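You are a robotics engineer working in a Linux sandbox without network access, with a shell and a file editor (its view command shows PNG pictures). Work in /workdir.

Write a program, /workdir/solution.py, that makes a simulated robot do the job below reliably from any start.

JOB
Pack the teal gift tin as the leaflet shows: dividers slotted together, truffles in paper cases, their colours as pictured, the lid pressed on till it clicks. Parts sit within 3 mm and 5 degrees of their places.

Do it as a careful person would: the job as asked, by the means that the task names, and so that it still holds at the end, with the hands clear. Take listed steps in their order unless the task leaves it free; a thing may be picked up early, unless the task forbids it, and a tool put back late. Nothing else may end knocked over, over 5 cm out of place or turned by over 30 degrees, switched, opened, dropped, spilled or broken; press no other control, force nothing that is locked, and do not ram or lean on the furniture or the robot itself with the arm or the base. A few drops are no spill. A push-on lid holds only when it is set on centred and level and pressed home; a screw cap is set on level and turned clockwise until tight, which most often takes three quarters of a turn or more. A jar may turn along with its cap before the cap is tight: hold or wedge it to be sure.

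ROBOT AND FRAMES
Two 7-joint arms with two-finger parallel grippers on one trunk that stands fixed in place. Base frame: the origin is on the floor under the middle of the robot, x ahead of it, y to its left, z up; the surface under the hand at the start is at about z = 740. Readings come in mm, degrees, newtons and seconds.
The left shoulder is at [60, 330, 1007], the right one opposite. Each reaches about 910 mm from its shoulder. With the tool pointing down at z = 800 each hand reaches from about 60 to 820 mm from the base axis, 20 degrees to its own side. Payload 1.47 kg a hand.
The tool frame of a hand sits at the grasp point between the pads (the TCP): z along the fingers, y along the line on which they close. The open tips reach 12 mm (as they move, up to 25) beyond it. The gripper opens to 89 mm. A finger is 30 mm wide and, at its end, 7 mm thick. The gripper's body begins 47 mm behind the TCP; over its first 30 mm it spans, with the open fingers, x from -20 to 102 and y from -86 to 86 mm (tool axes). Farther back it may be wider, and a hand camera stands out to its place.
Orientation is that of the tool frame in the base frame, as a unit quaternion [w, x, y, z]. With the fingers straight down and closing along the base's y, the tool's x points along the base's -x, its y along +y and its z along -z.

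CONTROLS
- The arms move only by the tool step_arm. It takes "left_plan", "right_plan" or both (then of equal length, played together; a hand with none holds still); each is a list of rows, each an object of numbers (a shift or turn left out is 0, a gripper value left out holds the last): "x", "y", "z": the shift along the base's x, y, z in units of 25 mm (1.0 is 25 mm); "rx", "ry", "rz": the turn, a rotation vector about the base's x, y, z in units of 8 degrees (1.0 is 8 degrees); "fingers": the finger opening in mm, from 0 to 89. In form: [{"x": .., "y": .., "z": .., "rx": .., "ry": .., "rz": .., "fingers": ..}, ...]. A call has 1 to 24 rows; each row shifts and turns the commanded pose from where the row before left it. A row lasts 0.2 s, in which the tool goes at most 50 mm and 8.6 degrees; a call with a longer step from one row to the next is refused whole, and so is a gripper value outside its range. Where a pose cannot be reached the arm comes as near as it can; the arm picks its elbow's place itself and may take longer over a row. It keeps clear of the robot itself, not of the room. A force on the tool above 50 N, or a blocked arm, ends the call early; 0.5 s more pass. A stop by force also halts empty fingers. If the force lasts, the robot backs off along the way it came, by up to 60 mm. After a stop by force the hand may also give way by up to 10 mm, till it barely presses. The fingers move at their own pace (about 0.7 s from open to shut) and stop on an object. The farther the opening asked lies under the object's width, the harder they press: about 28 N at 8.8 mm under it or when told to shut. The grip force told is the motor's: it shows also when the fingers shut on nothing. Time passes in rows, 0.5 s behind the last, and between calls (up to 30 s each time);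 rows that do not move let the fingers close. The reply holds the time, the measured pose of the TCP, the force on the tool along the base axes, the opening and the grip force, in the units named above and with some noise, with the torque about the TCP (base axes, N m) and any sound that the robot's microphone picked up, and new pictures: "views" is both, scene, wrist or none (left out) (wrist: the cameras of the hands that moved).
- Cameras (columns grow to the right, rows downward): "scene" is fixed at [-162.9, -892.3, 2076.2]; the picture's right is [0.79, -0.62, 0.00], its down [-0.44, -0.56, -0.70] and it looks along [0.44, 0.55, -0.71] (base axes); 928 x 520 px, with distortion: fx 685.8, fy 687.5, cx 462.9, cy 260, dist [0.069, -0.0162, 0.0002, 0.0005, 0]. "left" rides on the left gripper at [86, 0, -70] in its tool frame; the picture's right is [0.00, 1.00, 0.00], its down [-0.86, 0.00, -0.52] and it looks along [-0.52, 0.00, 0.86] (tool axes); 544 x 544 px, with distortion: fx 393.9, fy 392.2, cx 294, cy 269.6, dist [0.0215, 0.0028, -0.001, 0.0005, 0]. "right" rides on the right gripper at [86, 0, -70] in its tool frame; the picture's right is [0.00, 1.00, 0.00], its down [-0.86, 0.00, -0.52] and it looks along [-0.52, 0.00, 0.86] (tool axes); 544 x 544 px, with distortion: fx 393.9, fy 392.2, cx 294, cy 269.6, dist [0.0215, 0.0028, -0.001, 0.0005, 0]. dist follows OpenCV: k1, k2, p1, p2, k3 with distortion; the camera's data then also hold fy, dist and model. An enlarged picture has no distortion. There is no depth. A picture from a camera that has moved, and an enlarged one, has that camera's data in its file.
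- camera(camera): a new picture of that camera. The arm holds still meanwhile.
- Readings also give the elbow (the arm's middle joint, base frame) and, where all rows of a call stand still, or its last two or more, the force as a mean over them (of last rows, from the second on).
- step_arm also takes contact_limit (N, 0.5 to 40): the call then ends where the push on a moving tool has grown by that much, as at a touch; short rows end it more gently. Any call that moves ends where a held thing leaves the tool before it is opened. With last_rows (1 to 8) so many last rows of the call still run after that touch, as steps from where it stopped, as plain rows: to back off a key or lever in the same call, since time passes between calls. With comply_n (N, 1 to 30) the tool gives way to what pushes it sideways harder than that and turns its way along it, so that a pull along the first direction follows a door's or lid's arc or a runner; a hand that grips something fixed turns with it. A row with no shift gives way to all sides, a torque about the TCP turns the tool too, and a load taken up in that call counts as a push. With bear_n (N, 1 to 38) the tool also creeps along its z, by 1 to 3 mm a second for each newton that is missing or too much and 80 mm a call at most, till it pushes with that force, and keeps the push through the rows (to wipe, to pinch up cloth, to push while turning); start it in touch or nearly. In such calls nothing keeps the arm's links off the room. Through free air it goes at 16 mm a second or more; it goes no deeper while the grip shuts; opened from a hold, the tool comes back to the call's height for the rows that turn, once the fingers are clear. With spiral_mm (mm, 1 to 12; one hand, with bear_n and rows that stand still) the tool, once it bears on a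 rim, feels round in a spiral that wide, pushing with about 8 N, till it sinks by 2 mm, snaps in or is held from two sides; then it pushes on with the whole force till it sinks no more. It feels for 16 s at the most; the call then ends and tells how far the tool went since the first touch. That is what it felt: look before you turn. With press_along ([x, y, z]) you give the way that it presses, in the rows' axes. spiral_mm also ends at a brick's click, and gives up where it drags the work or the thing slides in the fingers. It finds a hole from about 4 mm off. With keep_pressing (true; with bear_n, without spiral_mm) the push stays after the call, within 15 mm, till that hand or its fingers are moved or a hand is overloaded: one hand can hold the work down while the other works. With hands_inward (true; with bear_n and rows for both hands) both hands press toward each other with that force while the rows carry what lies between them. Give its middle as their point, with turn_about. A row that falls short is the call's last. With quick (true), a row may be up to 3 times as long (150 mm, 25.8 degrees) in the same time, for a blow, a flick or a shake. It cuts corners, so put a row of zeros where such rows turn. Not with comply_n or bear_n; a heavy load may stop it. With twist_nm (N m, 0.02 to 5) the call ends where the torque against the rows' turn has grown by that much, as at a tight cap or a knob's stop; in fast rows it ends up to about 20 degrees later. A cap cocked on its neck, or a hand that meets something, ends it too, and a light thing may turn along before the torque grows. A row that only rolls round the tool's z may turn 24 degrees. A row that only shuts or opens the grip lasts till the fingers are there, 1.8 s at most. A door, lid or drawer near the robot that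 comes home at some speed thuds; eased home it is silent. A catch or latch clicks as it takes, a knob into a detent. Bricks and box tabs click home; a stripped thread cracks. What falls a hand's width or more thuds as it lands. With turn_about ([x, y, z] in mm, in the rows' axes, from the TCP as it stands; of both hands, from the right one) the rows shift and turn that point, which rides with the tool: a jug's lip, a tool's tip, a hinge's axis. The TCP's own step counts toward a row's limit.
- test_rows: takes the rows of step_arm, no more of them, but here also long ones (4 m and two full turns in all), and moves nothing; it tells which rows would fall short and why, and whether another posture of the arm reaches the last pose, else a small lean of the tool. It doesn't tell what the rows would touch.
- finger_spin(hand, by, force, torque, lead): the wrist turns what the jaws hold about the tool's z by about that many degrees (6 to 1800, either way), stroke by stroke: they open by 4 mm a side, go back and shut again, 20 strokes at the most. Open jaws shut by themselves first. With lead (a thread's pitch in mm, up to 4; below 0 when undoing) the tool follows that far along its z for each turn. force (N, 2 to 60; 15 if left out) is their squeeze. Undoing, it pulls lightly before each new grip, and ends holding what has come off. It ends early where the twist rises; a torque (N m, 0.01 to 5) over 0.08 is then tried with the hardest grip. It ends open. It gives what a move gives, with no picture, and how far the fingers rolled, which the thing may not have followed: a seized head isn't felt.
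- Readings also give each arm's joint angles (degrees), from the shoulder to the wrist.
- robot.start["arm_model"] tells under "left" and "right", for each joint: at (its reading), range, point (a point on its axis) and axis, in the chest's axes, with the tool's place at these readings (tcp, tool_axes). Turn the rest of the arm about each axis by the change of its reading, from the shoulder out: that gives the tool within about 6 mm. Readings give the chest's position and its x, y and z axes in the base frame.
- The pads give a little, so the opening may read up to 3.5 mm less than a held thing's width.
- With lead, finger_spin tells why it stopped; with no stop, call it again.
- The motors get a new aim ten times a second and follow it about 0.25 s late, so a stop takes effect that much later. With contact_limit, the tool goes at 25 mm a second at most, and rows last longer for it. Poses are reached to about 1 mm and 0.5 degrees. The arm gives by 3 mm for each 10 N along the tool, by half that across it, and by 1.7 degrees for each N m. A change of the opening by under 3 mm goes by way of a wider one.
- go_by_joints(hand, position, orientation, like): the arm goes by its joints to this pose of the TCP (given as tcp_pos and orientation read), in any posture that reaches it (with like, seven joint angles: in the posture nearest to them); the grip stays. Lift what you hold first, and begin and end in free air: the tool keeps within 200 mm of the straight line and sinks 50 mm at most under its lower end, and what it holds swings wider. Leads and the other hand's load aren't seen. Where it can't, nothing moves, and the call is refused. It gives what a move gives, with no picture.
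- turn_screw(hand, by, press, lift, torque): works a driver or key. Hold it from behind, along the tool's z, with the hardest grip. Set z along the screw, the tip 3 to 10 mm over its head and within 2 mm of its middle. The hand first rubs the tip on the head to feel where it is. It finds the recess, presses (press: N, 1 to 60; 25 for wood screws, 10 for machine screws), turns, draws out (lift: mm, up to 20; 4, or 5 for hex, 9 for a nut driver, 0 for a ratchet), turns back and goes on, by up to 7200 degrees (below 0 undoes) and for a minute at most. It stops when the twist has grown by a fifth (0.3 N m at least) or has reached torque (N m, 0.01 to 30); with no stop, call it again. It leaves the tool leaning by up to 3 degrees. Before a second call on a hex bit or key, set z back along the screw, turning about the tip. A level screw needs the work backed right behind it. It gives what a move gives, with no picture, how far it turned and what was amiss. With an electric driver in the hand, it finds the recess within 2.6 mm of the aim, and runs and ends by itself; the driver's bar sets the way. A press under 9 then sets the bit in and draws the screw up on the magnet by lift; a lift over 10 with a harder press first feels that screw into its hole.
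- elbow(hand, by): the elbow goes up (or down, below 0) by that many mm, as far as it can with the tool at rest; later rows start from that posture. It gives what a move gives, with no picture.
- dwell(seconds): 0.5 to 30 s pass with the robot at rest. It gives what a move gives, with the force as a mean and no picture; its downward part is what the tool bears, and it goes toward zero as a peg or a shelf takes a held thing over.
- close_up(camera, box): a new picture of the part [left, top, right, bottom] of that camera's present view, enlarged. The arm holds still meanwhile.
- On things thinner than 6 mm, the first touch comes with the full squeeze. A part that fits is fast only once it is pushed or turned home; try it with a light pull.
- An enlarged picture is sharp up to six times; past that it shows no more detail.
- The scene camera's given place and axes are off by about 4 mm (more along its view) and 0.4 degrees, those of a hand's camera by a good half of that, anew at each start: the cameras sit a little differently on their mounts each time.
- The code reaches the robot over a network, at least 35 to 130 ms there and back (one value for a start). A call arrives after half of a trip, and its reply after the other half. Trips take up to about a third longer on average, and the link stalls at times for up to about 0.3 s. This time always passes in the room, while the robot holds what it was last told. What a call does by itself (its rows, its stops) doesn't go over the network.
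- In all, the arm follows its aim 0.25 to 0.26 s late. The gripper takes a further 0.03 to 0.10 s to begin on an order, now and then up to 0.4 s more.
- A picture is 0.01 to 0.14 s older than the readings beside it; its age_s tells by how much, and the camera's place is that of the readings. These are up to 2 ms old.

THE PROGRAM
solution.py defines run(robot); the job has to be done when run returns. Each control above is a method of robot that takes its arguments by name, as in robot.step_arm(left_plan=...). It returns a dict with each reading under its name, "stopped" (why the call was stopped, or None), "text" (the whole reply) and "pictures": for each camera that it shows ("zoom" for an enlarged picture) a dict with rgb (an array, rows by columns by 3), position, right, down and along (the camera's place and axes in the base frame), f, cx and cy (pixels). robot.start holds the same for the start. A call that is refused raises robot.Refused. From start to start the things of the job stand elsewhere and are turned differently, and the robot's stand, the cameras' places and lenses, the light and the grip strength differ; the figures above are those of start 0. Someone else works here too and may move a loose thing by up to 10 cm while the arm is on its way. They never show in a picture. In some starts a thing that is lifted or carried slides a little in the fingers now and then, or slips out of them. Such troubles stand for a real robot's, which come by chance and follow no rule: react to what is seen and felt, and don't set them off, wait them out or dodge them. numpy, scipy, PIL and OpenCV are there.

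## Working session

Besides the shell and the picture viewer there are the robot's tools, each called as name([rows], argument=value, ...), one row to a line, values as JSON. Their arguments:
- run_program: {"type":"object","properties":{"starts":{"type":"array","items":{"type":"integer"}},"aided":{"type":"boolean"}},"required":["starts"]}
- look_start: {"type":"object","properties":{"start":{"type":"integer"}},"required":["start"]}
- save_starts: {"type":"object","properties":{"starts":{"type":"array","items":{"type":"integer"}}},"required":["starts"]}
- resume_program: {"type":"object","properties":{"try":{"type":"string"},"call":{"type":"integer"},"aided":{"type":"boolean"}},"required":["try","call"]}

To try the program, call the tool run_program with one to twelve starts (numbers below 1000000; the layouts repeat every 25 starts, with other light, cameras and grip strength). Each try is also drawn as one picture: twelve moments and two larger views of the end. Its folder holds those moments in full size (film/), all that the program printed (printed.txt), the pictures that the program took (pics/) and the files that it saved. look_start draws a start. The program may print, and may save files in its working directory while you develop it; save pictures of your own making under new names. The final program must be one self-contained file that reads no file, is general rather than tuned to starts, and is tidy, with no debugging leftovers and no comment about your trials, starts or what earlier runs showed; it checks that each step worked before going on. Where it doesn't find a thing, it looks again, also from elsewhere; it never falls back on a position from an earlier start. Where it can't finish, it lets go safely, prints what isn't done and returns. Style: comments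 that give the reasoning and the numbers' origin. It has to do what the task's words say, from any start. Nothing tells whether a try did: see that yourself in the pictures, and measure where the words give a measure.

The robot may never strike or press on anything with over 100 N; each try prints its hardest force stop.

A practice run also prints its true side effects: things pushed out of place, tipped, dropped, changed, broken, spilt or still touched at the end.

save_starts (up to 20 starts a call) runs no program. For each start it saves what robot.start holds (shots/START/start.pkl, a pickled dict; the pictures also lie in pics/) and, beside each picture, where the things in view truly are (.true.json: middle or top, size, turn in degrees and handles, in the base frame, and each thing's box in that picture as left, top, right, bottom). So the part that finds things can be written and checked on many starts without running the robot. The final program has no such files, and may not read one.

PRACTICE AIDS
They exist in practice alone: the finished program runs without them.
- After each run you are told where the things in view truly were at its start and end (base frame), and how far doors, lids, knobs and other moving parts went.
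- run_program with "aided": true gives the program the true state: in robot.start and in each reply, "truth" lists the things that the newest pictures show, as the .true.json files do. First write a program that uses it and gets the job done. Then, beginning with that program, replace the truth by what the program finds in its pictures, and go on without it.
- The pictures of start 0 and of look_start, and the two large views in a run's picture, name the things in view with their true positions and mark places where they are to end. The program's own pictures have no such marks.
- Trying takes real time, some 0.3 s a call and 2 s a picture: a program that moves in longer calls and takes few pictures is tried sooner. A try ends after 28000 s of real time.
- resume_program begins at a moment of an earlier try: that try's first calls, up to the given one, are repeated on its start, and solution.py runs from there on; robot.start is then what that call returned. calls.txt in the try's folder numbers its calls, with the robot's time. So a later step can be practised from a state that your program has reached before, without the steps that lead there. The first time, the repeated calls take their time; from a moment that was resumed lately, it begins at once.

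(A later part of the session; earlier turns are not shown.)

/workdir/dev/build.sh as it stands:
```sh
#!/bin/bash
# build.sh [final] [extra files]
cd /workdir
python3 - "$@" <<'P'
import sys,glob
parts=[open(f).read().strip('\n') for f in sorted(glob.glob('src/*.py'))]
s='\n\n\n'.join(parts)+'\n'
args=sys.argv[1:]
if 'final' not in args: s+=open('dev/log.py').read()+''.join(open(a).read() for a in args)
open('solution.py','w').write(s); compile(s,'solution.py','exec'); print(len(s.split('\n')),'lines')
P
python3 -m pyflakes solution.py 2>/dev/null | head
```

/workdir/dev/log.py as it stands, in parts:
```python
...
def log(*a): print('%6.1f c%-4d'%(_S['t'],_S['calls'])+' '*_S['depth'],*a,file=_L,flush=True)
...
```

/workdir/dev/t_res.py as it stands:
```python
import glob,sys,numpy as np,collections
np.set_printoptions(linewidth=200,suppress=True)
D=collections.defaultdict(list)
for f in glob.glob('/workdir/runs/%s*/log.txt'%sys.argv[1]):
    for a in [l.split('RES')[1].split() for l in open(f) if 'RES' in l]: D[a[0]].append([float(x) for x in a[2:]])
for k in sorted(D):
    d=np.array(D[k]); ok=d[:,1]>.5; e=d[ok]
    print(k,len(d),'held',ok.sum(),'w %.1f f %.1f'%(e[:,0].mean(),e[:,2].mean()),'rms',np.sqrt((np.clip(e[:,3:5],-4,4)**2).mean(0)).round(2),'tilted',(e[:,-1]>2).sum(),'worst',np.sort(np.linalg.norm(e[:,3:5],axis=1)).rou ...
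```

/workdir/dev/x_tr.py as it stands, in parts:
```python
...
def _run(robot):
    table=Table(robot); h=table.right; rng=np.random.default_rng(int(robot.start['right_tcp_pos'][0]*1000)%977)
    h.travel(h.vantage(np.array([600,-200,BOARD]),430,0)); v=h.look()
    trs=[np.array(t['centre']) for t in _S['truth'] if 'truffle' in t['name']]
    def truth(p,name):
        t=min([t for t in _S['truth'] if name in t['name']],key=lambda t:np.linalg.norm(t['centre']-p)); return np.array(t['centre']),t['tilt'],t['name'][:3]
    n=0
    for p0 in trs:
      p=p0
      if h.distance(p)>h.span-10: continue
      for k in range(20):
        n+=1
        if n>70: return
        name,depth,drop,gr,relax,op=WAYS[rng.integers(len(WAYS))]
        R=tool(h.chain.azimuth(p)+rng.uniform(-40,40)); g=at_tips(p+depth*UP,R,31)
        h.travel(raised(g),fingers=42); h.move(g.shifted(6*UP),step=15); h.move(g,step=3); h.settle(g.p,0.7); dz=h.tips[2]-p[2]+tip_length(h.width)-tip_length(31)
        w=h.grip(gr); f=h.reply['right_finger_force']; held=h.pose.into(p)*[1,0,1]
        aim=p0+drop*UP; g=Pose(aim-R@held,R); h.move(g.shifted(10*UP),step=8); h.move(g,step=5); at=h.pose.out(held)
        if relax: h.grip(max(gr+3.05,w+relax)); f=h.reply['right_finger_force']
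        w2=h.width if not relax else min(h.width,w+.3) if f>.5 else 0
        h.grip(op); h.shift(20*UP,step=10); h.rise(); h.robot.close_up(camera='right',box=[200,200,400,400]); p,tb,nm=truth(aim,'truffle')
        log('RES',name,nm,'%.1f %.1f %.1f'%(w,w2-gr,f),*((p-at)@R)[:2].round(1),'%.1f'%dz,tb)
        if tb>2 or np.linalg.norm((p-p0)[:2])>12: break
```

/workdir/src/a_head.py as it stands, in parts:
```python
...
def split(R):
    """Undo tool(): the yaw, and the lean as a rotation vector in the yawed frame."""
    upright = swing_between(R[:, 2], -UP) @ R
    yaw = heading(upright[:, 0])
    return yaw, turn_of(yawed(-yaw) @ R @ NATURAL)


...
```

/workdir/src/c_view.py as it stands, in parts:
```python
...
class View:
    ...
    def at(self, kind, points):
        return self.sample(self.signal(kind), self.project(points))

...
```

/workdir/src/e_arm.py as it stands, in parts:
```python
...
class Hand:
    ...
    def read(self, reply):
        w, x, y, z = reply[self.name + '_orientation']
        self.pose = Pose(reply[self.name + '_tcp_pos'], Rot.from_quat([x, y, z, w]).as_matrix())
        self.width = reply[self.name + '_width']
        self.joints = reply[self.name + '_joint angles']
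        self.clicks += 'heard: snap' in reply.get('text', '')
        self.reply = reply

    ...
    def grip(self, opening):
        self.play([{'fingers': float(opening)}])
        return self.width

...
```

run_program(starts=[0,1,3,4,6,8,9,10,13,14], aided=true)

```text
start 0: the program ran to its end; ended at 591 s after 442 calls; force stops 0; side effects: none; picture: runs/024_start0/film.png
truly, at the start (base frame, mm): gift tin middle [588.0, -62.0, 776.0], turned -179.0 degrees; long divider middle [795.0, 175.0, 771.0], turned -90.0 degrees; short divider middle [723.0, 175.0, 771.0], turned -90.0 degrees; short divider middle [759.0, 175.0, 771.0], turned -90.0 degrees; paper case middle [465.0, 100.0, 756.0], turned 130.0 degrees; dark truffle middle [714.0, -217.0, 774.0], turned -90.0 degrees; paper case middle [591.0, 116.0, 763.0], turned -127.0 degrees; coconut truffle middle [654.0, -217.0, 774.0], turned -40.0 degrees; paper case middle [519.0, 191.0, 763.0], turned 168.0 degrees; pistachio truffle middle [714.0, -333.0, 774.0], turned 10.0 degrees; paper case middle [860.0, 264.0, 757.0], turned -88.0 degrees; pistachio truffle middle [654.0, -275.0, 774.0], turned 60.0 degrees; paper case middle [517.0, 271.0, 763.0], turned 146.0 degrees; coconut truffle middle [654.0, -333.0, 774.0], turned 110.0 degrees; paper case middle [650.0, 337.0, 763.0], turned 91.0 degrees; dark truffle middle [714.0, -275.0, 774.0], turned 160.0 degrees
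truly, at the end (base frame, mm): gift tin middle [588.0, -62.0, 776.0], turned -179.0 degrees; long divider middle [795.0, 175.0, 771.0], turned -90.0 degrees; short divider middle [723.0, 175.0, 771.0], turned -90.0 degrees; short divider middle [759.0, 175.0, 771.0], turned -90.0 degrees; paper case middle [465.0, 100.0, 756.0], turned 130.0 degrees; dark truffle middle [717.0, -225.0, 775.0], turned -94.0 degrees; paper case middle [591.0, 116.0, 763.0], turned -127.0 degrees; coconut truffle middle [656.0, -203.0, 775.0], turned -15.0 degrees; paper case middle [519.0, 191.0, 763.0], turned 168.0 degrees; pistachio truffle middle [738.0, -358.0, 774.0], turned 35.0 degrees; paper case middle [860.0, 264.0, 757.0], turned -88.0 degrees; pistachio truffle middle [650.0, -258.0, 775.0], turned 31.0 degrees; paper case middle [517.0, 271.0, 763.0], turned 146.0 degrees; coconut truffle middle [639.0, -359.0, 775.0], turned 108.0 degrees; paper case middle [650.0, 337.0, 763.0], turned 91.0 degrees; dark truffle middle [722.0, -309.0, 774.0], turned -136.0 degrees
t=591 calls=442 pics=1

start 1: the program ran to its end; ended at 216 s after 170 calls; force stops 0; side effects: none; picture: runs/024_start1/film.png
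truly, at the start (base frame, mm): gift tin middle [590.0, -65.0, 776.0], turned 20.0 degrees; long divider middle [836.0, 161.0, 771.0], turned -89.0 degrees; short divider middle [764.0, 160.0, 771.0], turned -89.0 degrees; short divider middle [800.0, 160.0, 771.0], turned -89.0 degrees; paper case middle [613.0, 236.0, 763.0], turned -110.0 degrees; dark truffle middle [761.0, -233.0, 774.0], turned -89.0 degrees; paper case middle [629.0, 78.0, 763.0], turned 4.0 degrees; coconut truffle middle [701.0, -233.0, 774.0], turned -39.0 degrees; paper case middle [727.0, 306.0, 763.0], turned 166.0 degrees; pistachio truffle middle [762.0, -349.0, 774.0], turned 11.0 degrees; paper case middle [612.0, 314.0, 763.0], turned 62.0 degrees; pistachio truffle middle [702.0, -291.0, 774.0], turned 61.0 degrees; paper case middle [546.0, 157.0, 763.0], turned 139.0 degrees; coconut truffle middle [702.0, -349.0, 774.0], turned 111.0 degrees; paper case middle [534.0, 68.0, 763.0], turned -43.0 degrees; dark truffle middle [762.0, -291.0, 774.0], turned 161.0 degrees
truly, at the end (base frame, mm): gift tin middle [590.0, -65.0, 776.0], turned 20.0 degrees; long divider middle [836.0, 161.0, 771.0], turned -89.0 degrees; short divider middle [764.0, 160.0, 771.0], turned -89.0 degrees; short divider middle [800.0, 160.0, 771.0], turned -89.0 degrees; paper case middle [613.0, 236.0, 763.0], turned -110.0 degrees; dark truffle middle [762.0, -232.0, 774.0], turned -91.0 degrees; paper case middle [629.0, 78.0, 763.0], turned 4.0 degrees; coconut truffle middle [731.0, -243.0, 774.0], turned 144.0 degrees; paper case middle [727.0, 306.0, 763.0], turned 166.0 degrees; pistachio truffle middle [762.0, -349.0, 774.0], turned 11.0 degrees; paper case middle [612.0, 314.0, 763.0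], turned 62.0 degrees; pistachio truffle middle [722.0, -313.0, 774.0], turned 44.0 degrees; paper case middle [546.0, 157.0, 763.0], turned 139.0 degrees; coconut truffle middle [719.0, -361.0, 775.0], turned 70.0 degrees; paper case middle [534.0, 68.0, 763.0], turned -43.0 degrees; dark truffle middle [762.0, -291.0, 774.0], turned 161.0 degrees
t=216 calls=170 pics=1

start 3: the program ran to its end; ended at 583 s after 437 calls; force stops 0; side effects: none; picture: runs/024_start3/film.png
truly, at the start (base frame, mm): gift tin middle [481.0, -78.0, 776.0], turned -83.0 degrees; long divider middle [745.0, 275.0, 771.0], turned -90.0 degrees; short divider middle [673.0, 275.0, 771.0], turned -90.0 degrees; short divider middle [709.0, 275.0, 771.0], turned -90.0 degrees; paper case middle [538.0, 143.0, 763.0], turned 72.0 degrees; dark truffle middle [664.0, -117.0, 774.0], turned -90.0 degrees; paper case middle [814.0, 326.0, 749.0], turned 90.0 degrees; coconut truffle middle [604.0, -117.0, 774.0], turned -40.0 degrees; paper case middle [581.0, 340.0, 763.0], turned 145.0 degrees; pistachio truffle middle [664.0, -233.0, 774.0], turned 10.0 degrees; paper case middle [679.0, 410.0, 763.0], turned 89.0 degrees; pistachio truffle middle [604.0, -175.0, 774.0], turned 60.0 degrees; paper case middle [563.0, 427.0, 763.0], turned -179.0 degrees; coconut truffle middle [604.0, -233.0, 774.0], turned 110.0 degrees; paper case middle [456.0, 401.0, 763.0], turned -150.0 degrees; dark truffle middle [664.0, -175.0, 774.0], turned 160.0 degrees
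truly, at the end (base frame, mm): gift tin middle [481.0, -78.0, 776.0], turned -83.0 degrees; long divider middle [745.0, 275.0, 771.0], turned -90.0 degrees; short divider middle [673.0, 275.0, 771.0], turned -90.0 degrees; short divider middle [709.0, 275.0, 771.0], turned -90.0 degrees; paper case middle [538.0, 143.0, 763.0], turned 72.0 degrees; dark truffle middle [644.0, -121.0, 774.0], turned 20.0 degrees; paper case middle [814.0, 326.0, 749.0], turned 90.0 degrees; coconut truffle middle [607.0, -124.0, 775.0], turned -7.0 degrees; paper case middle [581.0, 340.0, 763.0], turned 145.0 degrees; pistachio truffle middle [647.0, -228.0, 775.0], turned 13.0 degrees; pistachio truffle middle [604.0, -174.0, 774.0], turned 66.0 degrees; paper case middle [563.0, 427.0, 763.0], turned -179.0 degrees; coconut truffle middle [631.0, -258.0, 774.0], turned 1.0 degrees; paper case middle [456.0, 401.0, 763.0], turned -150.0 degrees; dark truffle middle [674.0, -169.0, 775.0], turned 154.0 degrees; clear lid middle [693.0, 104.0, 771.0], turned -168.0 degrees
t=582 calls=437 pics=1

start 4: the program ran to its end; ended at 439 s after 333 calls; force stops 0; side effects: none; picture: runs/024_start4/film.png
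truly, at the start (base frame, mm): gift tin middle [503.0, 9.0, 776.0], turned -65.0 degrees; long divider middle [745.0, 225.0, 771.0], turned -90.0 degrees; short divider middle [673.0, 225.0, 771.0], turned -90.0 degrees; short divider middle [709.0, 225.0, 771.0], turned -90.0 degrees; paper case middle [568.0, 152.0, 763.0], turned 164.0 degrees; dark truffle middle [664.0, -167.0, 774.0], turned -90.0 degrees; paper case middle [601.0, 254.0, 763.0], turned -159.0 degrees; coconut truffle middle [604.0, -167.0, 774.0], turned -40.0 degrees; paper case middle [529.0, 326.0, 763.0], turned -27.0 degrees; pistachio truffle middle [664.0, -283.0, 774.0], turned 10.0 degrees; paper case middle [684.0, 358.0, 763.0], turned 89.0 degrees; pistachio truffle middle [604.0, -225.0, 774.0], turned 60.0 degrees; paper case middle [616.0, 387.0, 763.0], turned 125.0 degrees; coconut truffle middle [604.0, -283.0, 774.0], turned 110.0 degrees; paper case middle [455.0, 239.0, 763.0], turned -39.0 degrees; dark truffle middle [664.0, -225.0, 774.0], turned 160.0 degrees
truly, at the end (base frame, mm): gift tin middle [503.0, 9.0, 776.0], turned -65.0 degrees; long divider middle [745.0, 225.0, 771.0], turned -90.0 degrees; short divider middle [673.0, 225.0, 771.0], turned -90.0 degrees; short divider middle [709.0, 225.0, 771.0], turned -90.0 degrees; paper case middle [568.0, 152.0, 763.0], turned 164.0 degrees; dark truffle middle [660.0, -147.0, 775.0], turned -125.0 degrees; paper case middle [601.0, 254.0, 763.0], turned -159.0 degrees; coconut truffle middle [610.0, -148.0, 775.0], turned -32.0 degrees; paper case middle [529.0, 326.0, 763.0], turned -27.0 degrees; pistachio truffle middle [645.0, -297.0, 775.0], turned 15.0 degrees; paper case middle [684.0, 358.0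, 763.0], turned 89.0 degrees; pistachio truffle middle [602.0, -214.0, 775.0], turned 54.0 degrees; paper case middle [616.0, 387.0, 763.0], turned 125.0 degrees; coconut truffle middle [614.0, -303.0, 775.0], turned 53.0 degrees; paper case middle [455.0, 239.0, 763.0], turned -39.0 degrees; dark truffle middle [683.0, -215.0, 775.0], turned 147.0 degrees
t=438 calls=333 pics=1

start 6: the program ran to its end; ended at 206 s after 160 calls; force stops 0; side effects: none; picture: runs/024_start6/film.png
truly, at the start (base frame, mm): gift tin middle [509.0, 5.0, 775.0], turned -31.0 degrees; long divider middle [795.0, 175.0, 771.0], turned -90.0 degrees; short divider middle [723.0, 175.0, 771.0], turned -90.0 degrees; short divider middle [759.0, 175.0, 771.0], turned -90.0 degrees; paper case middle [575.0, 164.0, 763.0], turned 72.0 degrees; dark truffle middle [714.0, -217.0, 774.0], turned -90.0 degrees; paper case middle [691.0, 326.0, 763.0], turned 32.0 degrees; coconut truffle middle [654.0, -217.0, 774.0], turned -40.0 degrees; paper case middle [518.0, 261.0, 763.0], turned 89.0 degrees; pistachio truffle middle [714.0, -333.0, 774.0], turned 10.0 degrees; paper case middle [519.0, -167.0, 763.0], turned 147.0 degrees; pistachio truffle middle [654.0, -275.0, 774.0], turned 60.0 degrees; paper case middle [655.0, -9.0, 763.0], turned 97.0 degrees; coconut truffle middle [654.0, -333.0, 774.0], turned 110.0 degrees; paper case middle [756.0, 264.0, 763.0], turned 7.0 degrees; dark truffle middle [714.0, -275.0, 774.0], turned 160.0 degrees
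truly, at the end (base frame, mm): gift tin middle [509.0, 5.0, 775.0], turned -31.0 degrees; long divider middle [795.0, 175.0, 771.0], turned -90.0 degrees; short divider middle [723.0, 175.0, 771.0], turned -90.0 degrees; short divider middle [759.0, 175.0, 771.0], turned -90.0 degrees; paper case middle [575.0, 164.0, 763.0], turned 72.0 degrees; dark truffle middle [670.0, -225.0, 774.0], turned 62.0 degrees; paper case middle [691.0, 326.0, 763.0], turned 32.0 degrees; paper case middle [518.0, 261.0, 763.0], turned 89.0 degrees; pistachio truffle middle [694.0, -324.0, 775.0], turned 5.0 degrees; paper case middle [519.0, -167.0, 763.0], turned 147.0 degrees; pistachio truffle middle [670.0, -289.0, 775.0], turned 39.0 degrees; paper case middle [655.0, -9.0, 763.0], turned 97.0 degrees; coconut truffle middle [630.0, -299.0, 775.0], turned -30.0 degrees; paper case middle [756.0, 264.0, 763.0], turned 7.0 degrees; dark truffle middle [729.0, -261.0, 775.0], turned 155.0 degrees; clear lid middle [749.0, -40.0, 771.0], turned -90.0 degrees
t=206 calls=160 pics=1

start 8: the program ran to its end; ended at 394 s after 298 calls; force stops 0; side effects: none; picture: runs/024_start8/film.png
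truly, at the start (base frame, mm): gift tin middle [589.0, 10.0, 776.0], turned -90.0 degrees; long divider middle [795.0, 225.0, 771.0], turned -90.0 degrees; short divider middle [723.0, 225.0, 771.0], turned -90.0 degrees; short divider middle [759.0, 225.0, 771.0], turned -90.0 degrees; paper case middle [527.0, 261.0, 763.0], turned -64.0 degrees; dark truffle middle [714.0, -167.0, 774.0], turned -90.0 degrees; paper case middle [862.0, 308.0, 756.0], turned 42.0 degrees; coconut truffle middle [654.0, -167.0, 774.0], turned -40.0 degrees; paper case middle [493.0, 136.0, 763.0], turned 92.0 degrees; pistachio truffle middle [714.0, -283.0, 774.0], turned 10.0 degrees; paper case middle [602.0, 376.0, 763.0], turned 77.0 degrees; pistachio truffle middle [654.0, -225.0, 774.0], turned 60.0 degrees; paper case middle [606.0, 241.0, 763.0], turned 103.0 degrees; coconut truffle middle [654.0, -283.0, 774.0], turned 110.0 degrees; paper case middle [497.0, 342.0, 763.0], turned -84.0 degrees; dark truffle middle [714.0, -225.0, 774.0], turned 160.0 degrees
truly, at the end (base frame, mm): gift tin middle [589.0, 10.0, 776.0], turned -90.0 degrees; long divider middle [795.0, 225.0, 771.0], turned -90.0 degrees; short divider middle [723.0, 225.0, 771.0], turned -90.0 degrees; short divider middle [759.0, 225.0, 771.0], turned -90.0 degrees; paper case middle [527.0, 261.0, 763.0], turned -64.0 degrees; dark truffle middle [720.0, -149.0, 775.0], turned -56.0 degrees; paper case middle [862.0, 308.0, 756.0], turned 42.0 degrees; coconut truffle middle [653.0, -177.0, 775.0], turned -6.0 degrees; paper case middle [493.0, 136.0, 763.0], turned 92.0 degrees; pistachio truffle middle [708.0, -287.0, 774.0], turned 7.0 degrees; paper case middle [602.0, 376.0, 763.0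], turned 77.0 degrees; pistachio truffle middle [650.0, -209.0, 775.0], turned 38.0 degrees; paper case middle [606.0, 241.0, 763.0], turned 103.0 degrees; coconut truffle middle [641.0, -308.0, 774.0], turned 164.0 degrees; paper case middle [497.0, 342.0, 763.0], turned -84.0 degrees; dark truffle middle [725.0, -226.0, 775.0], turned 151.0 degrees
t=394 calls=298 pics=1

start 9: the program ran to its end; ended at 430 s after 326 calls; force stops 0; side effects: none; picture: runs/024_start9/film.png
truly, at the start (base frame, mm): gift tin middle [539.0, 10.0, 776.0], turned -90.0 degrees; long divider middle [745.0, 225.0, 771.0], turned -90.0 degrees; short divider middle [673.0, 225.0, 771.0], turned -90.0 degrees; short divider middle [709.0, 225.0, 771.0], turned -90.0 degrees; paper case middle [552.0, 133.0, 763.0], turned -169.0 degrees; dark truffle middle [664.0, -167.0, 774.0], turned -90.0 degrees; paper case middle [440.0, 94.0, 763.0], turned -71.0 degrees; coconut truffle middle [604.0, -167.0, 774.0], turned -40.0 degrees; paper case middle [533.0, 252.0, 763.0], turned -62.0 degrees; pistachio truffle middle [664.0, -283.0, 774.0], turned 10.0 degrees; paper case middle [454.0, 319.0, 763.0], turned -116.0 degrees; pistachio truffle middle [604.0, -225.0, 774.0], turned 60.0 degrees; paper case middle [453.0, 190.0, 763.0], turned -32.0 degrees; coconut truffle middle [604.0, -283.0, 774.0], turned 110.0 degrees; paper case middle [637.0, 360.0, 763.0], turned -4.0 degrees; dark truffle middle [664.0, -225.0, 774.0], turned 160.0 degrees
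truly, at the end (base frame, mm): gift tin middle [539.0, 10.0, 776.0], turned -90.0 degrees; long divider middle [745.0, 225.0, 771.0], turned -90.0 degrees; short divider middle [673.0, 225.0, 771.0], turned -90.0 degrees; short divider middle [709.0, 225.0, 771.0], turned -90.0 degrees; paper case middle [552.0, 133.0, 763.0], turned -169.0 degrees; dark truffle middle [661.0, -141.0, 774.0], turned -170.0 degrees; paper case middle [440.0, 94.0, 763.0], turned -71.0 degrees; coconut truffle middle [593.0, -162.0, 775.0], turned -46.0 degrees; paper case middle [533.0, 252.0, 763.0], turned -62.0 degrees; pistachio truffle middle [681.0, -268.0, 774.0], turned -28.0 degrees; paper case middle [454.0, 319.0, 763.0], turned -116.0 degrees; pistachio truffle middle [593.0, -223.0, 775.0], turned 64.0 degrees; paper case middle [453.0, 190.0, 763.0], turned -32.0 degrees; coconut truffle middle [632.0, -298.0, 774.0], turned 16.0 degrees; paper case middle [637.0, 360.0, 763.0], turned -4.0 degrees; dark truffle middle [660.0, -215.0, 775.0], turned 171.0 degrees
t=430 calls=326 pics=1

start 10: the program ran to its end; ended at 457 s after 353 calls; force stops 0; side effects: none; picture: runs/024_start10/film.png
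truly, at the start (base frame, mm): gift tin middle [506.0, 31.0, 776.0], turned 25.0 degrees; long divider middle [745.0, 225.0, 771.0], turned -90.0 degrees; short divider middle [673.0, 225.0, 771.0], turned -90.0 degrees; short divider middle [709.0, 225.0, 771.0], turned -90.0 degrees; paper case middle [436.0, 167.0, 763.0], turned -160.0 degrees; dark truffle middle [664.0, -167.0, 774.0], turned -90.0 degrees; paper case middle [534.0, 264.0, 763.0], turned 6.0 degrees; coconut truffle middle [604.0, -167.0, 774.0], turned -40.0 degrees; paper case middle [596.0, 377.0, 763.0], turned 53.0 degrees; pistachio truffle middle [664.0, -283.0, 774.0], turned 10.0 degrees; paper case middle [459.0, 328.0, 763.0], turned 142.0 degrees; pistachio truffle middle [604.0, -225.0, 774.0], turned 60.0 degrees; paper case middle [605.0, 182.0, 763.0], turned -94.0 degrees; coconut truffle middle [604.0, -283.0, 774.0], turned 110.0 degrees; paper case middle [675.0, 364.0, 763.0], turned 72.0 degrees; dark truffle middle [664.0, -225.0, 774.0], turned 160.0 degrees
truly, at the end (base frame, mm): gift tin middle [506.0, 31.0, 776.0], turned 25.0 degrees; long divider middle [745.0, 225.0, 771.0], turned -90.0 degrees; short divider middle [673.0, 225.0, 771.0], turned -90.0 degrees; short divider middle [709.0, 225.0, 771.0], turned -90.0 degrees; paper case middle [436.0, 167.0, 763.0], turned -160.0 degrees; dark truffle middle [640.0, -145.0, 774.0], turned -149.0 degrees; paper case middle [534.0, 264.0, 763.0], turned 6.0 degrees; coconut truffle middle [604.0, -177.0, 775.0], turned -1.0 degrees; paper case middle [596.0, 377.0, 763.0], turned 53.0 degrees; pistachio truffle middle [657.0, -274.0, 775.0], turned 7.0 degrees; paper case middle [459.0, 328.0, 763.0],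 turned 142.0 degrees; pistachio truffle middle [582.0, -229.0, 775.0], turned 105.0 degrees; paper case middle [605.0, 182.0, 763.0], turned -94.0 degrees; coconut truffle middle [625.0, -271.0, 775.0], turned 144.0 degrees; paper case middle [675.0, 364.0, 763.0], turned 72.0 degrees; dark truffle middle [672.0, -237.0, 775.0], turned 176.0 degrees
t=457 calls=353 pics=1

start 13: the program ran to its end; ended at 715 s after 534 calls; force stops 0; side effects: none; picture: runs/024_start13/film.png
truly, at the start (base frame, mm): gift tin middle [519.0, 53.0, 776.0], turned -2.0 degrees; long divider middle [745.0, 225.0, 771.0], turned -90.0 degrees; short divider middle [673.0, 225.0, 771.0], turned -90.0 degrees; short divider middle [709.0, 225.0, 771.0], turned -90.0 degrees; paper case middle [529.0, 160.0, 763.0], turned -90.0 degrees; dark truffle middle [664.0, -167.0, 774.0], turned -90.0 degrees; paper case middle [596.0, 365.0, 763.0], turned 42.0 degrees; coconut truffle middle [604.0, -167.0, 774.0], turned -40.0 degrees; paper case middle [436.0, 191.0, 763.0], turned -129.0 degrees; pistachio truffle middle [664.0, -283.0, 774.0], turned 10.0 degrees; paper case middle [690.0, 321.0, 763.0], turned 113.0 degrees; pistachio truffle middle [604.0, -225.0, 774.0], turned 60.0 degrees; paper case middle [547.0, 227.0, 763.0], turned 59.0 degrees; coconut truffle middle [604.0, -283.0, 774.0], turned 110.0 degrees; paper case middle [456.0, 356.0, 763.0], turned -78.0 degrees; dark truffle middle [664.0, -225.0, 774.0], turned 160.0 degrees
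truly, at the end (base frame, mm): gift tin middle [519.0, 53.0, 776.0], turned -2.0 degrees; long divider middle [745.0, 225.0, 771.0], turned -90.0 degrees; short divider middle [673.0, 225.0, 771.0], turned -90.0 degrees; short divider middle [709.0, 225.0, 771.0], turned -90.0 degrees; paper case middle [529.0, 160.0, 763.0], turned -90.0 degrees; dark truffle middle [675.0, -178.0, 774.0], turned -172.0 degrees; paper case middle [596.0, 365.0, 763.0], turned 42.0 degrees; coconut truffle middle [605.0, -167.0, 774.0], turned -18.0 degrees; paper case middle [436.0, 191.0, 763.0], turned -129.0 degrees; pistachio truffle middle [646.0, -293.0, 775.0], turned -9.0 degrees; paper case middle [690.0, 321.0, 763.0], turned 113.0 degrees; pistachio truffle middle [614.0, -200.0, 774.0], turned -29.0 degrees; paper case middle [547.0, 227.0, 763.0], turned 59.0 degrees; coconut truffle middle [620.0, -275.0, 775.0], turned 121.0 degrees; paper case middle [456.0, 356.0, 763.0], turned -78.0 degrees; dark truffle middle [658.0, -206.0, 775.0], turned -178.0 degrees
t=714 calls=534 pics=1

start 14: the program ran to its end; ended at 483 s after 369 calls; force stops 0; side effects: none; picture: runs/024_start14/film.png
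truly, at the start (base frame, mm): gift tin middle [589.0, -40.0, 776.0], turned -90.0 degrees; long divider middle [795.0, 175.0, 771.0], turned -90.0 degrees; short divider middle [723.0, 175.0, 771.0], turned -90.0 degrees; short divider middle [759.0, 175.0, 771.0], turned -90.0 degrees; paper case middle [861.0, 263.0, 756.0], turned -133.0 degrees; dark truffle middle [714.0, -217.0, 774.0], turned -90.0 degrees; paper case middle [619.0, 239.0, 763.0], turned -5.0 degrees; coconut truffle middle [654.0, -217.0, 774.0], turned -40.0 degrees; paper case middle [490.0, -18.0, 763.0], turned -95.0 degrees; pistachio truffle middle [714.0, -333.0, 774.0], turned 10.0 degrees; paper case middle [531.0, -181.0, 763.0], turned -44.0 degrees; pistachio truffle middle [654.0, -275.0, 774.0], turned 60.0 degrees; paper case middle [594.0, 314.0, 763.0], turned -19.0 degrees; coconut truffle middle [654.0, -333.0, 774.0], turned 110.0 degrees; paper case middle [491.0, 116.0, 763.0], turned 131.0 degrees; dark truffle middle [714.0, -275.0, 774.0], turned 160.0 degrees
truly, at the end (base frame, mm): gift tin middle [589.0, -40.0, 776.0], turned -90.0 degrees; long divider middle [795.0, 175.0, 771.0], turned -90.0 degrees; short divider middle [723.0, 175.0, 771.0], turned -90.0 degrees; short divider middle [759.0, 175.0, 771.0], turned -90.0 degrees; paper case middle [861.0, 263.0, 756.0], turned -133.0 degrees; dark truffle middle [718.0, -226.0, 775.0], turned -96.0 degrees; paper case middle [619.0, 239.0, 763.0], turned -5.0 degrees; coconut truffle middle [647.0, -193.0, 774.0], turned 12.0 degrees; paper case middle [490.0, -18.0, 763.0], turned -95.0 degrees; pistachio truffle middle [712.0, -332.0, 775.0], turned 9.0 degrees; paper case middle [531.0, -181.0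, 763.0], turned -44.0 degrees; pistachio truffle middle [655.0, -291.0, 775.0], turned -21.0 degrees; paper case middle [594.0, 314.0, 763.0], turned -19.0 degrees; coconut truffle middle [645.0, -328.0, 775.0], turned 86.0 degrees; paper case middle [491.0, 116.0, 763.0], turned 131.0 degrees; dark truffle middle [716.0, -293.0, 775.0], turned 168.0 degrees
t=483 calls=369 pics=1
```

```bash
cd /workdir; python3 dev/t_res.py 024; grep -h RES runs/024*/log.txt | awk '{ if ($NF>2 || $9*$9+$10*$10>6) print }' | cut -c13- | sort | column -c 200 | head -40; grep -h "inspect" runs/022*/log.txt | grep -o " \(pi\|co\|da\)\[[^]]*\]t[0-9]*" | sort | uniq -c | sort -rn | head -20
```

```text
A 31 held 30 w 31.1 f 7.5 rms [1.17 1.51] tilted 4 worst [23.9 20.  12.6 11.3  1.1  1.1  1.   0.9  0.9  0.8  0.8  0.8  0.8  0.7]
B 57 held 57 w 31.2 f 7.9 rms [1.64 2.01] tilted 14 worst [34.7 34.6 33.4 27.  25.8 25.4 20.2 19.9 19.9 19.6 17.  12.7 12.3 12.1]
C 38 held 0 w nan f nan rms [nan nan] tilted 0 worst []
D 33 held 33 w 31.2 f 7.7 rms [2.18 2.11] tilted 9 worst [22.3 21.3 20.9 20.8 20.1 19.6 16.8 12.2 11.2  2.9  1.3  0.8  0.8  0.7]
E 40 held 32 w 31.4 f 3.1 rms [0.95 1.07] tilted 2 worst [34.  13.3  1.6  1.2  0.9  0.9  0.9  0.8  0.7  0.7  0.7  0.7  0.6  0.6]
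F 56 held 56 w 31.2 f 8.3 rms [1.26 1.27] tilted 6 worst [56.2 19.4 18.7 18.2 12.  11.5  2.4  1.   1.   0.9  0.9  0.9  0.8  0.7]
G 41 held 41 w 31.1 f 8.1 rms [1.88 2.09] tilted 11 worst [47.6 45.7 37.  32.3 29.7 27.9 26.9 26.2 26.  18.6 13.6  1.1  0.9  0.9]
      4  da[ 2  0 18]t1
      4  co[ 1  0 18]t1
      3  pi[-2  0 16]t2
      3  pi[-1 -7 17]t93
      2  pi[ 0  0 17]t1
      2  pi[ 0  0 14]t2
      2  co[-1  0 18]t1
      2  co[ 0  1 16]t2
      1  pi[ 1 -1 15]t2
      1  pi[ 0 -1 15]t2
      1  pi[ 0  0 15]t2
      1  da[-3  2 17]t2
      1  da[-2  2 17]t2
      1  da[-2  0 16]t1
      1  da[-1 -1 16]t2
      1  da[-1  0 17]t2
      1  da[ 2  0 18]t2
      1  co[-3  1 16]t2
      1  co[-3  0 18]t1
      1  co[-2  3 17]t1/workdir/dev/t_res.py:8: RuntimeWarning: Mean of empty slice.
  print(k,len(d),'held',ok.sum(),'w %.1f f %.1f'%(e[:,0].mean(),e[:,2].mean()),'rms',np.sqrt((np.clip(e[:,3:5],-4,4)**2).mean(0)).round(2),'tilted',(e[:,-1]>2).sum(),'worst',np.sort(np.linalg.norm(e[:,3:5],axis=1)).round(1)[::-1][:14])
numpy/_core/_methods.py:144: RuntimeWarning: invalid value encountered in scalar divide
  ret = ret.dtype.type(ret / rcount)
numpy/_core/_methods.py:136: RuntimeWarning: invalid value encountered in divide
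  ret = um.true_divide(
bash: column: command not found
```

```bash
cd /workdir && cat > dev/t_x.py <<'E'
import glob,numpy as np
np.set_printoptions(linewidth=200,suppress=True)
R=[l.split('RES')[1].split() for f in glob.glob('runs/024*/log.txt') for l in open(f) if 'RES' in l]
D=np.array([[float(x) for x in a[2:]] for a in R]); K=np.array([a[0] for a in R]); F=np.array([a[1] for a in R])
ok=(D[:,1]>.5)&(K!='C'); bad=np.linalg.norm(D[:,3:5],axis=1)>4
for lo,hi in ((29,30.4),(30.4,30.8),(30.8,31.2),(31.2,31.6),(31.6,33)):
    m=ok&(K!='E')&(D[:,0]>=lo)&(D[:,0]<hi); print('w',lo,hi,m.sum(),bad[m].sum())
for lo,hi in ((-2,0.5),(0.5,1),(1,1.5),(1.5,2),(2,2.5),(2.5,5)):
    m=ok&(D[:,5]>=lo)&(D[:,5]<hi); print('dz',lo,hi,m.sum(),bad[m].sum())
for f in set(F): print(f,(ok&(F==f)).sum(),(bad&ok&(F==f)).sum())
print(' ; '.join('%s %.1f (%.0f %.0f) %.1f t%d'%(k,d[0],d[3],d[4],d[5],d[6]) for k,d in zip(K[ok&bad],D[ok&bad])))
print('C',' ; '.join('%.1f %.1f (%.0f %.0f)'%(d[0],d[2],d[3],d[4]) for d in D[K=='C']))
print('E',' ; '.join('%.1f %.1f %.1f (%.0f %.0f)'%(d[0],d[1],d[2],d[3],d[4]) for d in D[K=='E']))
E
python3 dev/t_x.py
```

```text
w 29 30.4 20 5
w 30.4 30.8 28 4
w 30.8 31.2 45 6
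w 31.2 31.6 66 17
w 31.6 33 57 11
dz -2 0.5 0 0
dz 0.5 1 57 15
dz 1 1.5 89 11
dz 1.5 2 63 12
dz 2 2.5 35 6
dz 2.5 5 4 2
dar 60 16
pis 99 13
coc 90 17
A 30.3 (-6 10) 0.8 t41 ; G 31.5 (-1 -26) 0.5 t93 ; G 31.7 (6 26) 0.6 t93 ; F 31.6 (3 18) 0.7 t67 ; B 29.9 (2 -33) 1.9 t119 ; B 31.6 (-3 20) 0.8 t67 ; B 31.5 (-0 -12) 1.0 t41 ; B 30.9 (-10 17) 1.3 t67 ; B 31.5 (25 -8) 1.2 t67 ; A 31.0 (1 13) 1.1 t41 ; B 31.2 (-2 -20) 2.0 t67 ; A 31.3 (1 -20) 1.5 t67 ; D 31.7 (-15 17) 1.4 t67 ; A 31.0 (18 15) 1.4 t81 ; G 31.7 (6 -18) 0.7 t67 ; D 31.4 (-17 10) 1.6 t67 ; G 30.6 (-22 42) 0.9 t153 ; B 31.5 (5 -16) 2.0 t58 ; G 31.5 (-3 27) 1.6 t93 ; F 30.4 (7 10) 1.6 t41 ; B 31.5 (-1 -25) 0.5 t88 ; D 31.2 (-6 -11) 1.5 t41 ; G 31.6 (20 25) 1.4 t93 ; D 30.1 (-8 -8) 2.6 t41 ; G 31.7 (-17 42) 1.5 t119 ; D 31.3 (-18 10) 1.3 t67 ; F 31.5 (-12 -14) 2.5 t67 ; G 31.8 (16 33) 1.9 t119 ; F 27.5 (11 -2) 0.9 t41 ; B 31.1 (24 25) 2.3 t93 ; G 31.9 (-1 28) 0.8 t93 ; D 31.6 (12 16) 1.1 t67 ; F 31.5 (-28 49) 0.7 t160 ; B 30.6 (0 -13) 2.1 t41 ; D 31.5 (-12 -18) 1.3 t67 ; E 31.2 (-2 13) 1.5 t41 ; B 31.2 (10 -18) 0.8 t67 ; B 31.5 (-4 12) 0.8 t41 ; G 31.1 (-5 -13) 2.1 t41 ; E 31.5 (4 34) 1.8 t119 ; G 30.0 (4 29) 0.5 t93 ; B 30.7 (-16 31) 2.3 t119 ; F 31.0 (2 19) 1.5 t67 ; D 31.7 (-17 12) 0.9 t67 ; B 30.2 (25 -9) 1.3 t93 ; D 31.5 (12 -12) 1.6 t58
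C 30.3 0.1 (0 0) ; 31.5 0.0 (-0 0) ; 31.3 0.2 (-2 -12) ; 30.9 0.0 (1 -0) ; 31.7 0.1 (1 -1) ; 30.7 0.1 (0 -0) ; 31.7 0.1 (1 -0) ; 30.4 0.0 (-0 -1) ; 31.6 0.5 (3 -9) ; 30.8 0.3 (11 -17) ; 31.9 0.1 (0 -0) ; 31.3 0.0 (-1 -0) ; 31.2 0.0 (-0 -0) ; 30.8 0.0 (0 -0) ; 31.3 0.0 (0 1) ; 31.2 0.0 (0 0) ; 30.7 0.1 (-1 -0) ; 31.6 0.0 (-0 0) ; 31.7 0.4 (20 -17) ; 31.6 0.2 (-8 -8) ; 31.4 0.0 (0 -0) ; 31.5 0.0 (0 -0) ; 31.7 0.2 (-0 -1) ; 31.4 0.0 (0 0) ; 31.0 0.1 (-1 -0) ; 31.1 0.0 (-0 0) ; 31.3 0.5 (40 -1) ; 31.5 0.0 (0 0) ; 31.6 0.0 (1 1) ; 31.3 0.0 (0 -1) ; 30.4 0.1 (0 0) ; 30.5 0.1 (0 0) ; 31.3 0.0 (0 0) ; 31.5 0.0 (8 -15) ; 30.2 0.0 (0 -0) ; 30.3 0.0 (0 -0) ; 30.8 0.0 (-0 0) ; 31.6 0.2 (-9 -18)
E 30.4 0.4 0.3 (-2 -1) ; 31.6 1.6 4.1 (-1 -0) ; 31.0 1.0 1.9 (0 0) ; 30.5 0.5 2.2 (-0 -0) ; 31.6 1.6 3.7 (-0 0) ; 31.4 1.4 2.8 (0 0) ; 31.2 1.2 3.1 (-0 -0) ; 30.4 0.4 0.7 (-0 -0) ; 31.3 1.3 1.1 (0 0) ; 31.7 1.7 3.4 (0 0) ; 31.1 1.1 3.3 (-0 0) ; 30.9 0.9 3.1 (-0 0) ; 31.2 1.2 3.0 (0 -0) ; 30.5 0.5 1.8 (0 0) ; 31.6 1.6 4.5 (1 -1) ; 31.7 1.7 4.0 (0 -0) ; 31.2 1.2 2.4 (-1 0) ; 31.9 1.9 3.2 (-0 -1) ; 31.5 1.5 4.1 (-1 0) ; 30.2 0.2 1.2 (-0 -0) ; 30.6 0.6 2.2 (-1 0) ; 31.3 1.3 3.6 (1 1) ; 30.4 0.4 0.2 (-0 -0) ; 31.4 1.4 3.0 (-0 0) ; 31.2 1.2 2.2 (0 -0) ; 31.2 1.2 2.9 (-0 -0) ; 30.3 0.3 0.0 (1 0) ; 30.4 0.4 2.5 (-0 0) ; 31.2 1.2 3.6 (-2 13) ; 31.2 1.2 2.1 (0 0) ; 31.1 1.1 2.1 (-1 0) ; 31.2 1.2 3.1 (-0 0) ; 31.5 1.5 4.3 (4 34) ; 31.7 1.7 3.9 (0 0) ; 31.8 1.8 3.6 (1 -0) ; 31.1 1.1 2.4 (-0 0) ; 31.6 1.6 3.1 (-0 0) ; 31.5 1.5 4.1 (0 0) ; 31.6 1.6 3.2 (1 -0) ; 31.6 1.6 2.8 (0 0)
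```

```bash
cd /workdir && python3 - <<'E'
s=open('dev/x_tr.py').read()
s=s.replace(s.split('\n')[0],"WAYS=[('H',1.5,13.5,28.5,-.35,36),('I',1.5,13.5,28.5,-.8,36),('J',2.7,13.5,28.5,-.6,36),('K',-0.5,13.5,28.5,-.6,36),('L',1.5,13.5,28.5,-.6,46)]")
s=s.replace("f=h.reply['right_finger_force']; held=","h.grip(35); gr=w+relax; w=h.grip(gr); f=h.reply['right_finger_force']; held=")
s=s.replace("""        if relax: h.grip(max(gr+3.05,w+relax)); f=h.reply['right_finger_force']
        w2=h.width if not relax else min(h.width,w+.3) if f>.5 else 0
""","""        h.robot.close_up(camera='right',box=[200,200,400,400]); q,t0,_=truth(at,'truffle'); w2=gr+(q[2]>at[2]-4); at=q*1.; log('HELD',q-aim,t0,h.width,gr)
""").replace("n>70","n>60").replace("'%.1f'%dz,tb","'%.1f'%dz,t0,tb")
open('dev/x_tr.py','w').write(s)
E
dev/build.sh dev/x_tr.py
```

```text
1695 lines
```

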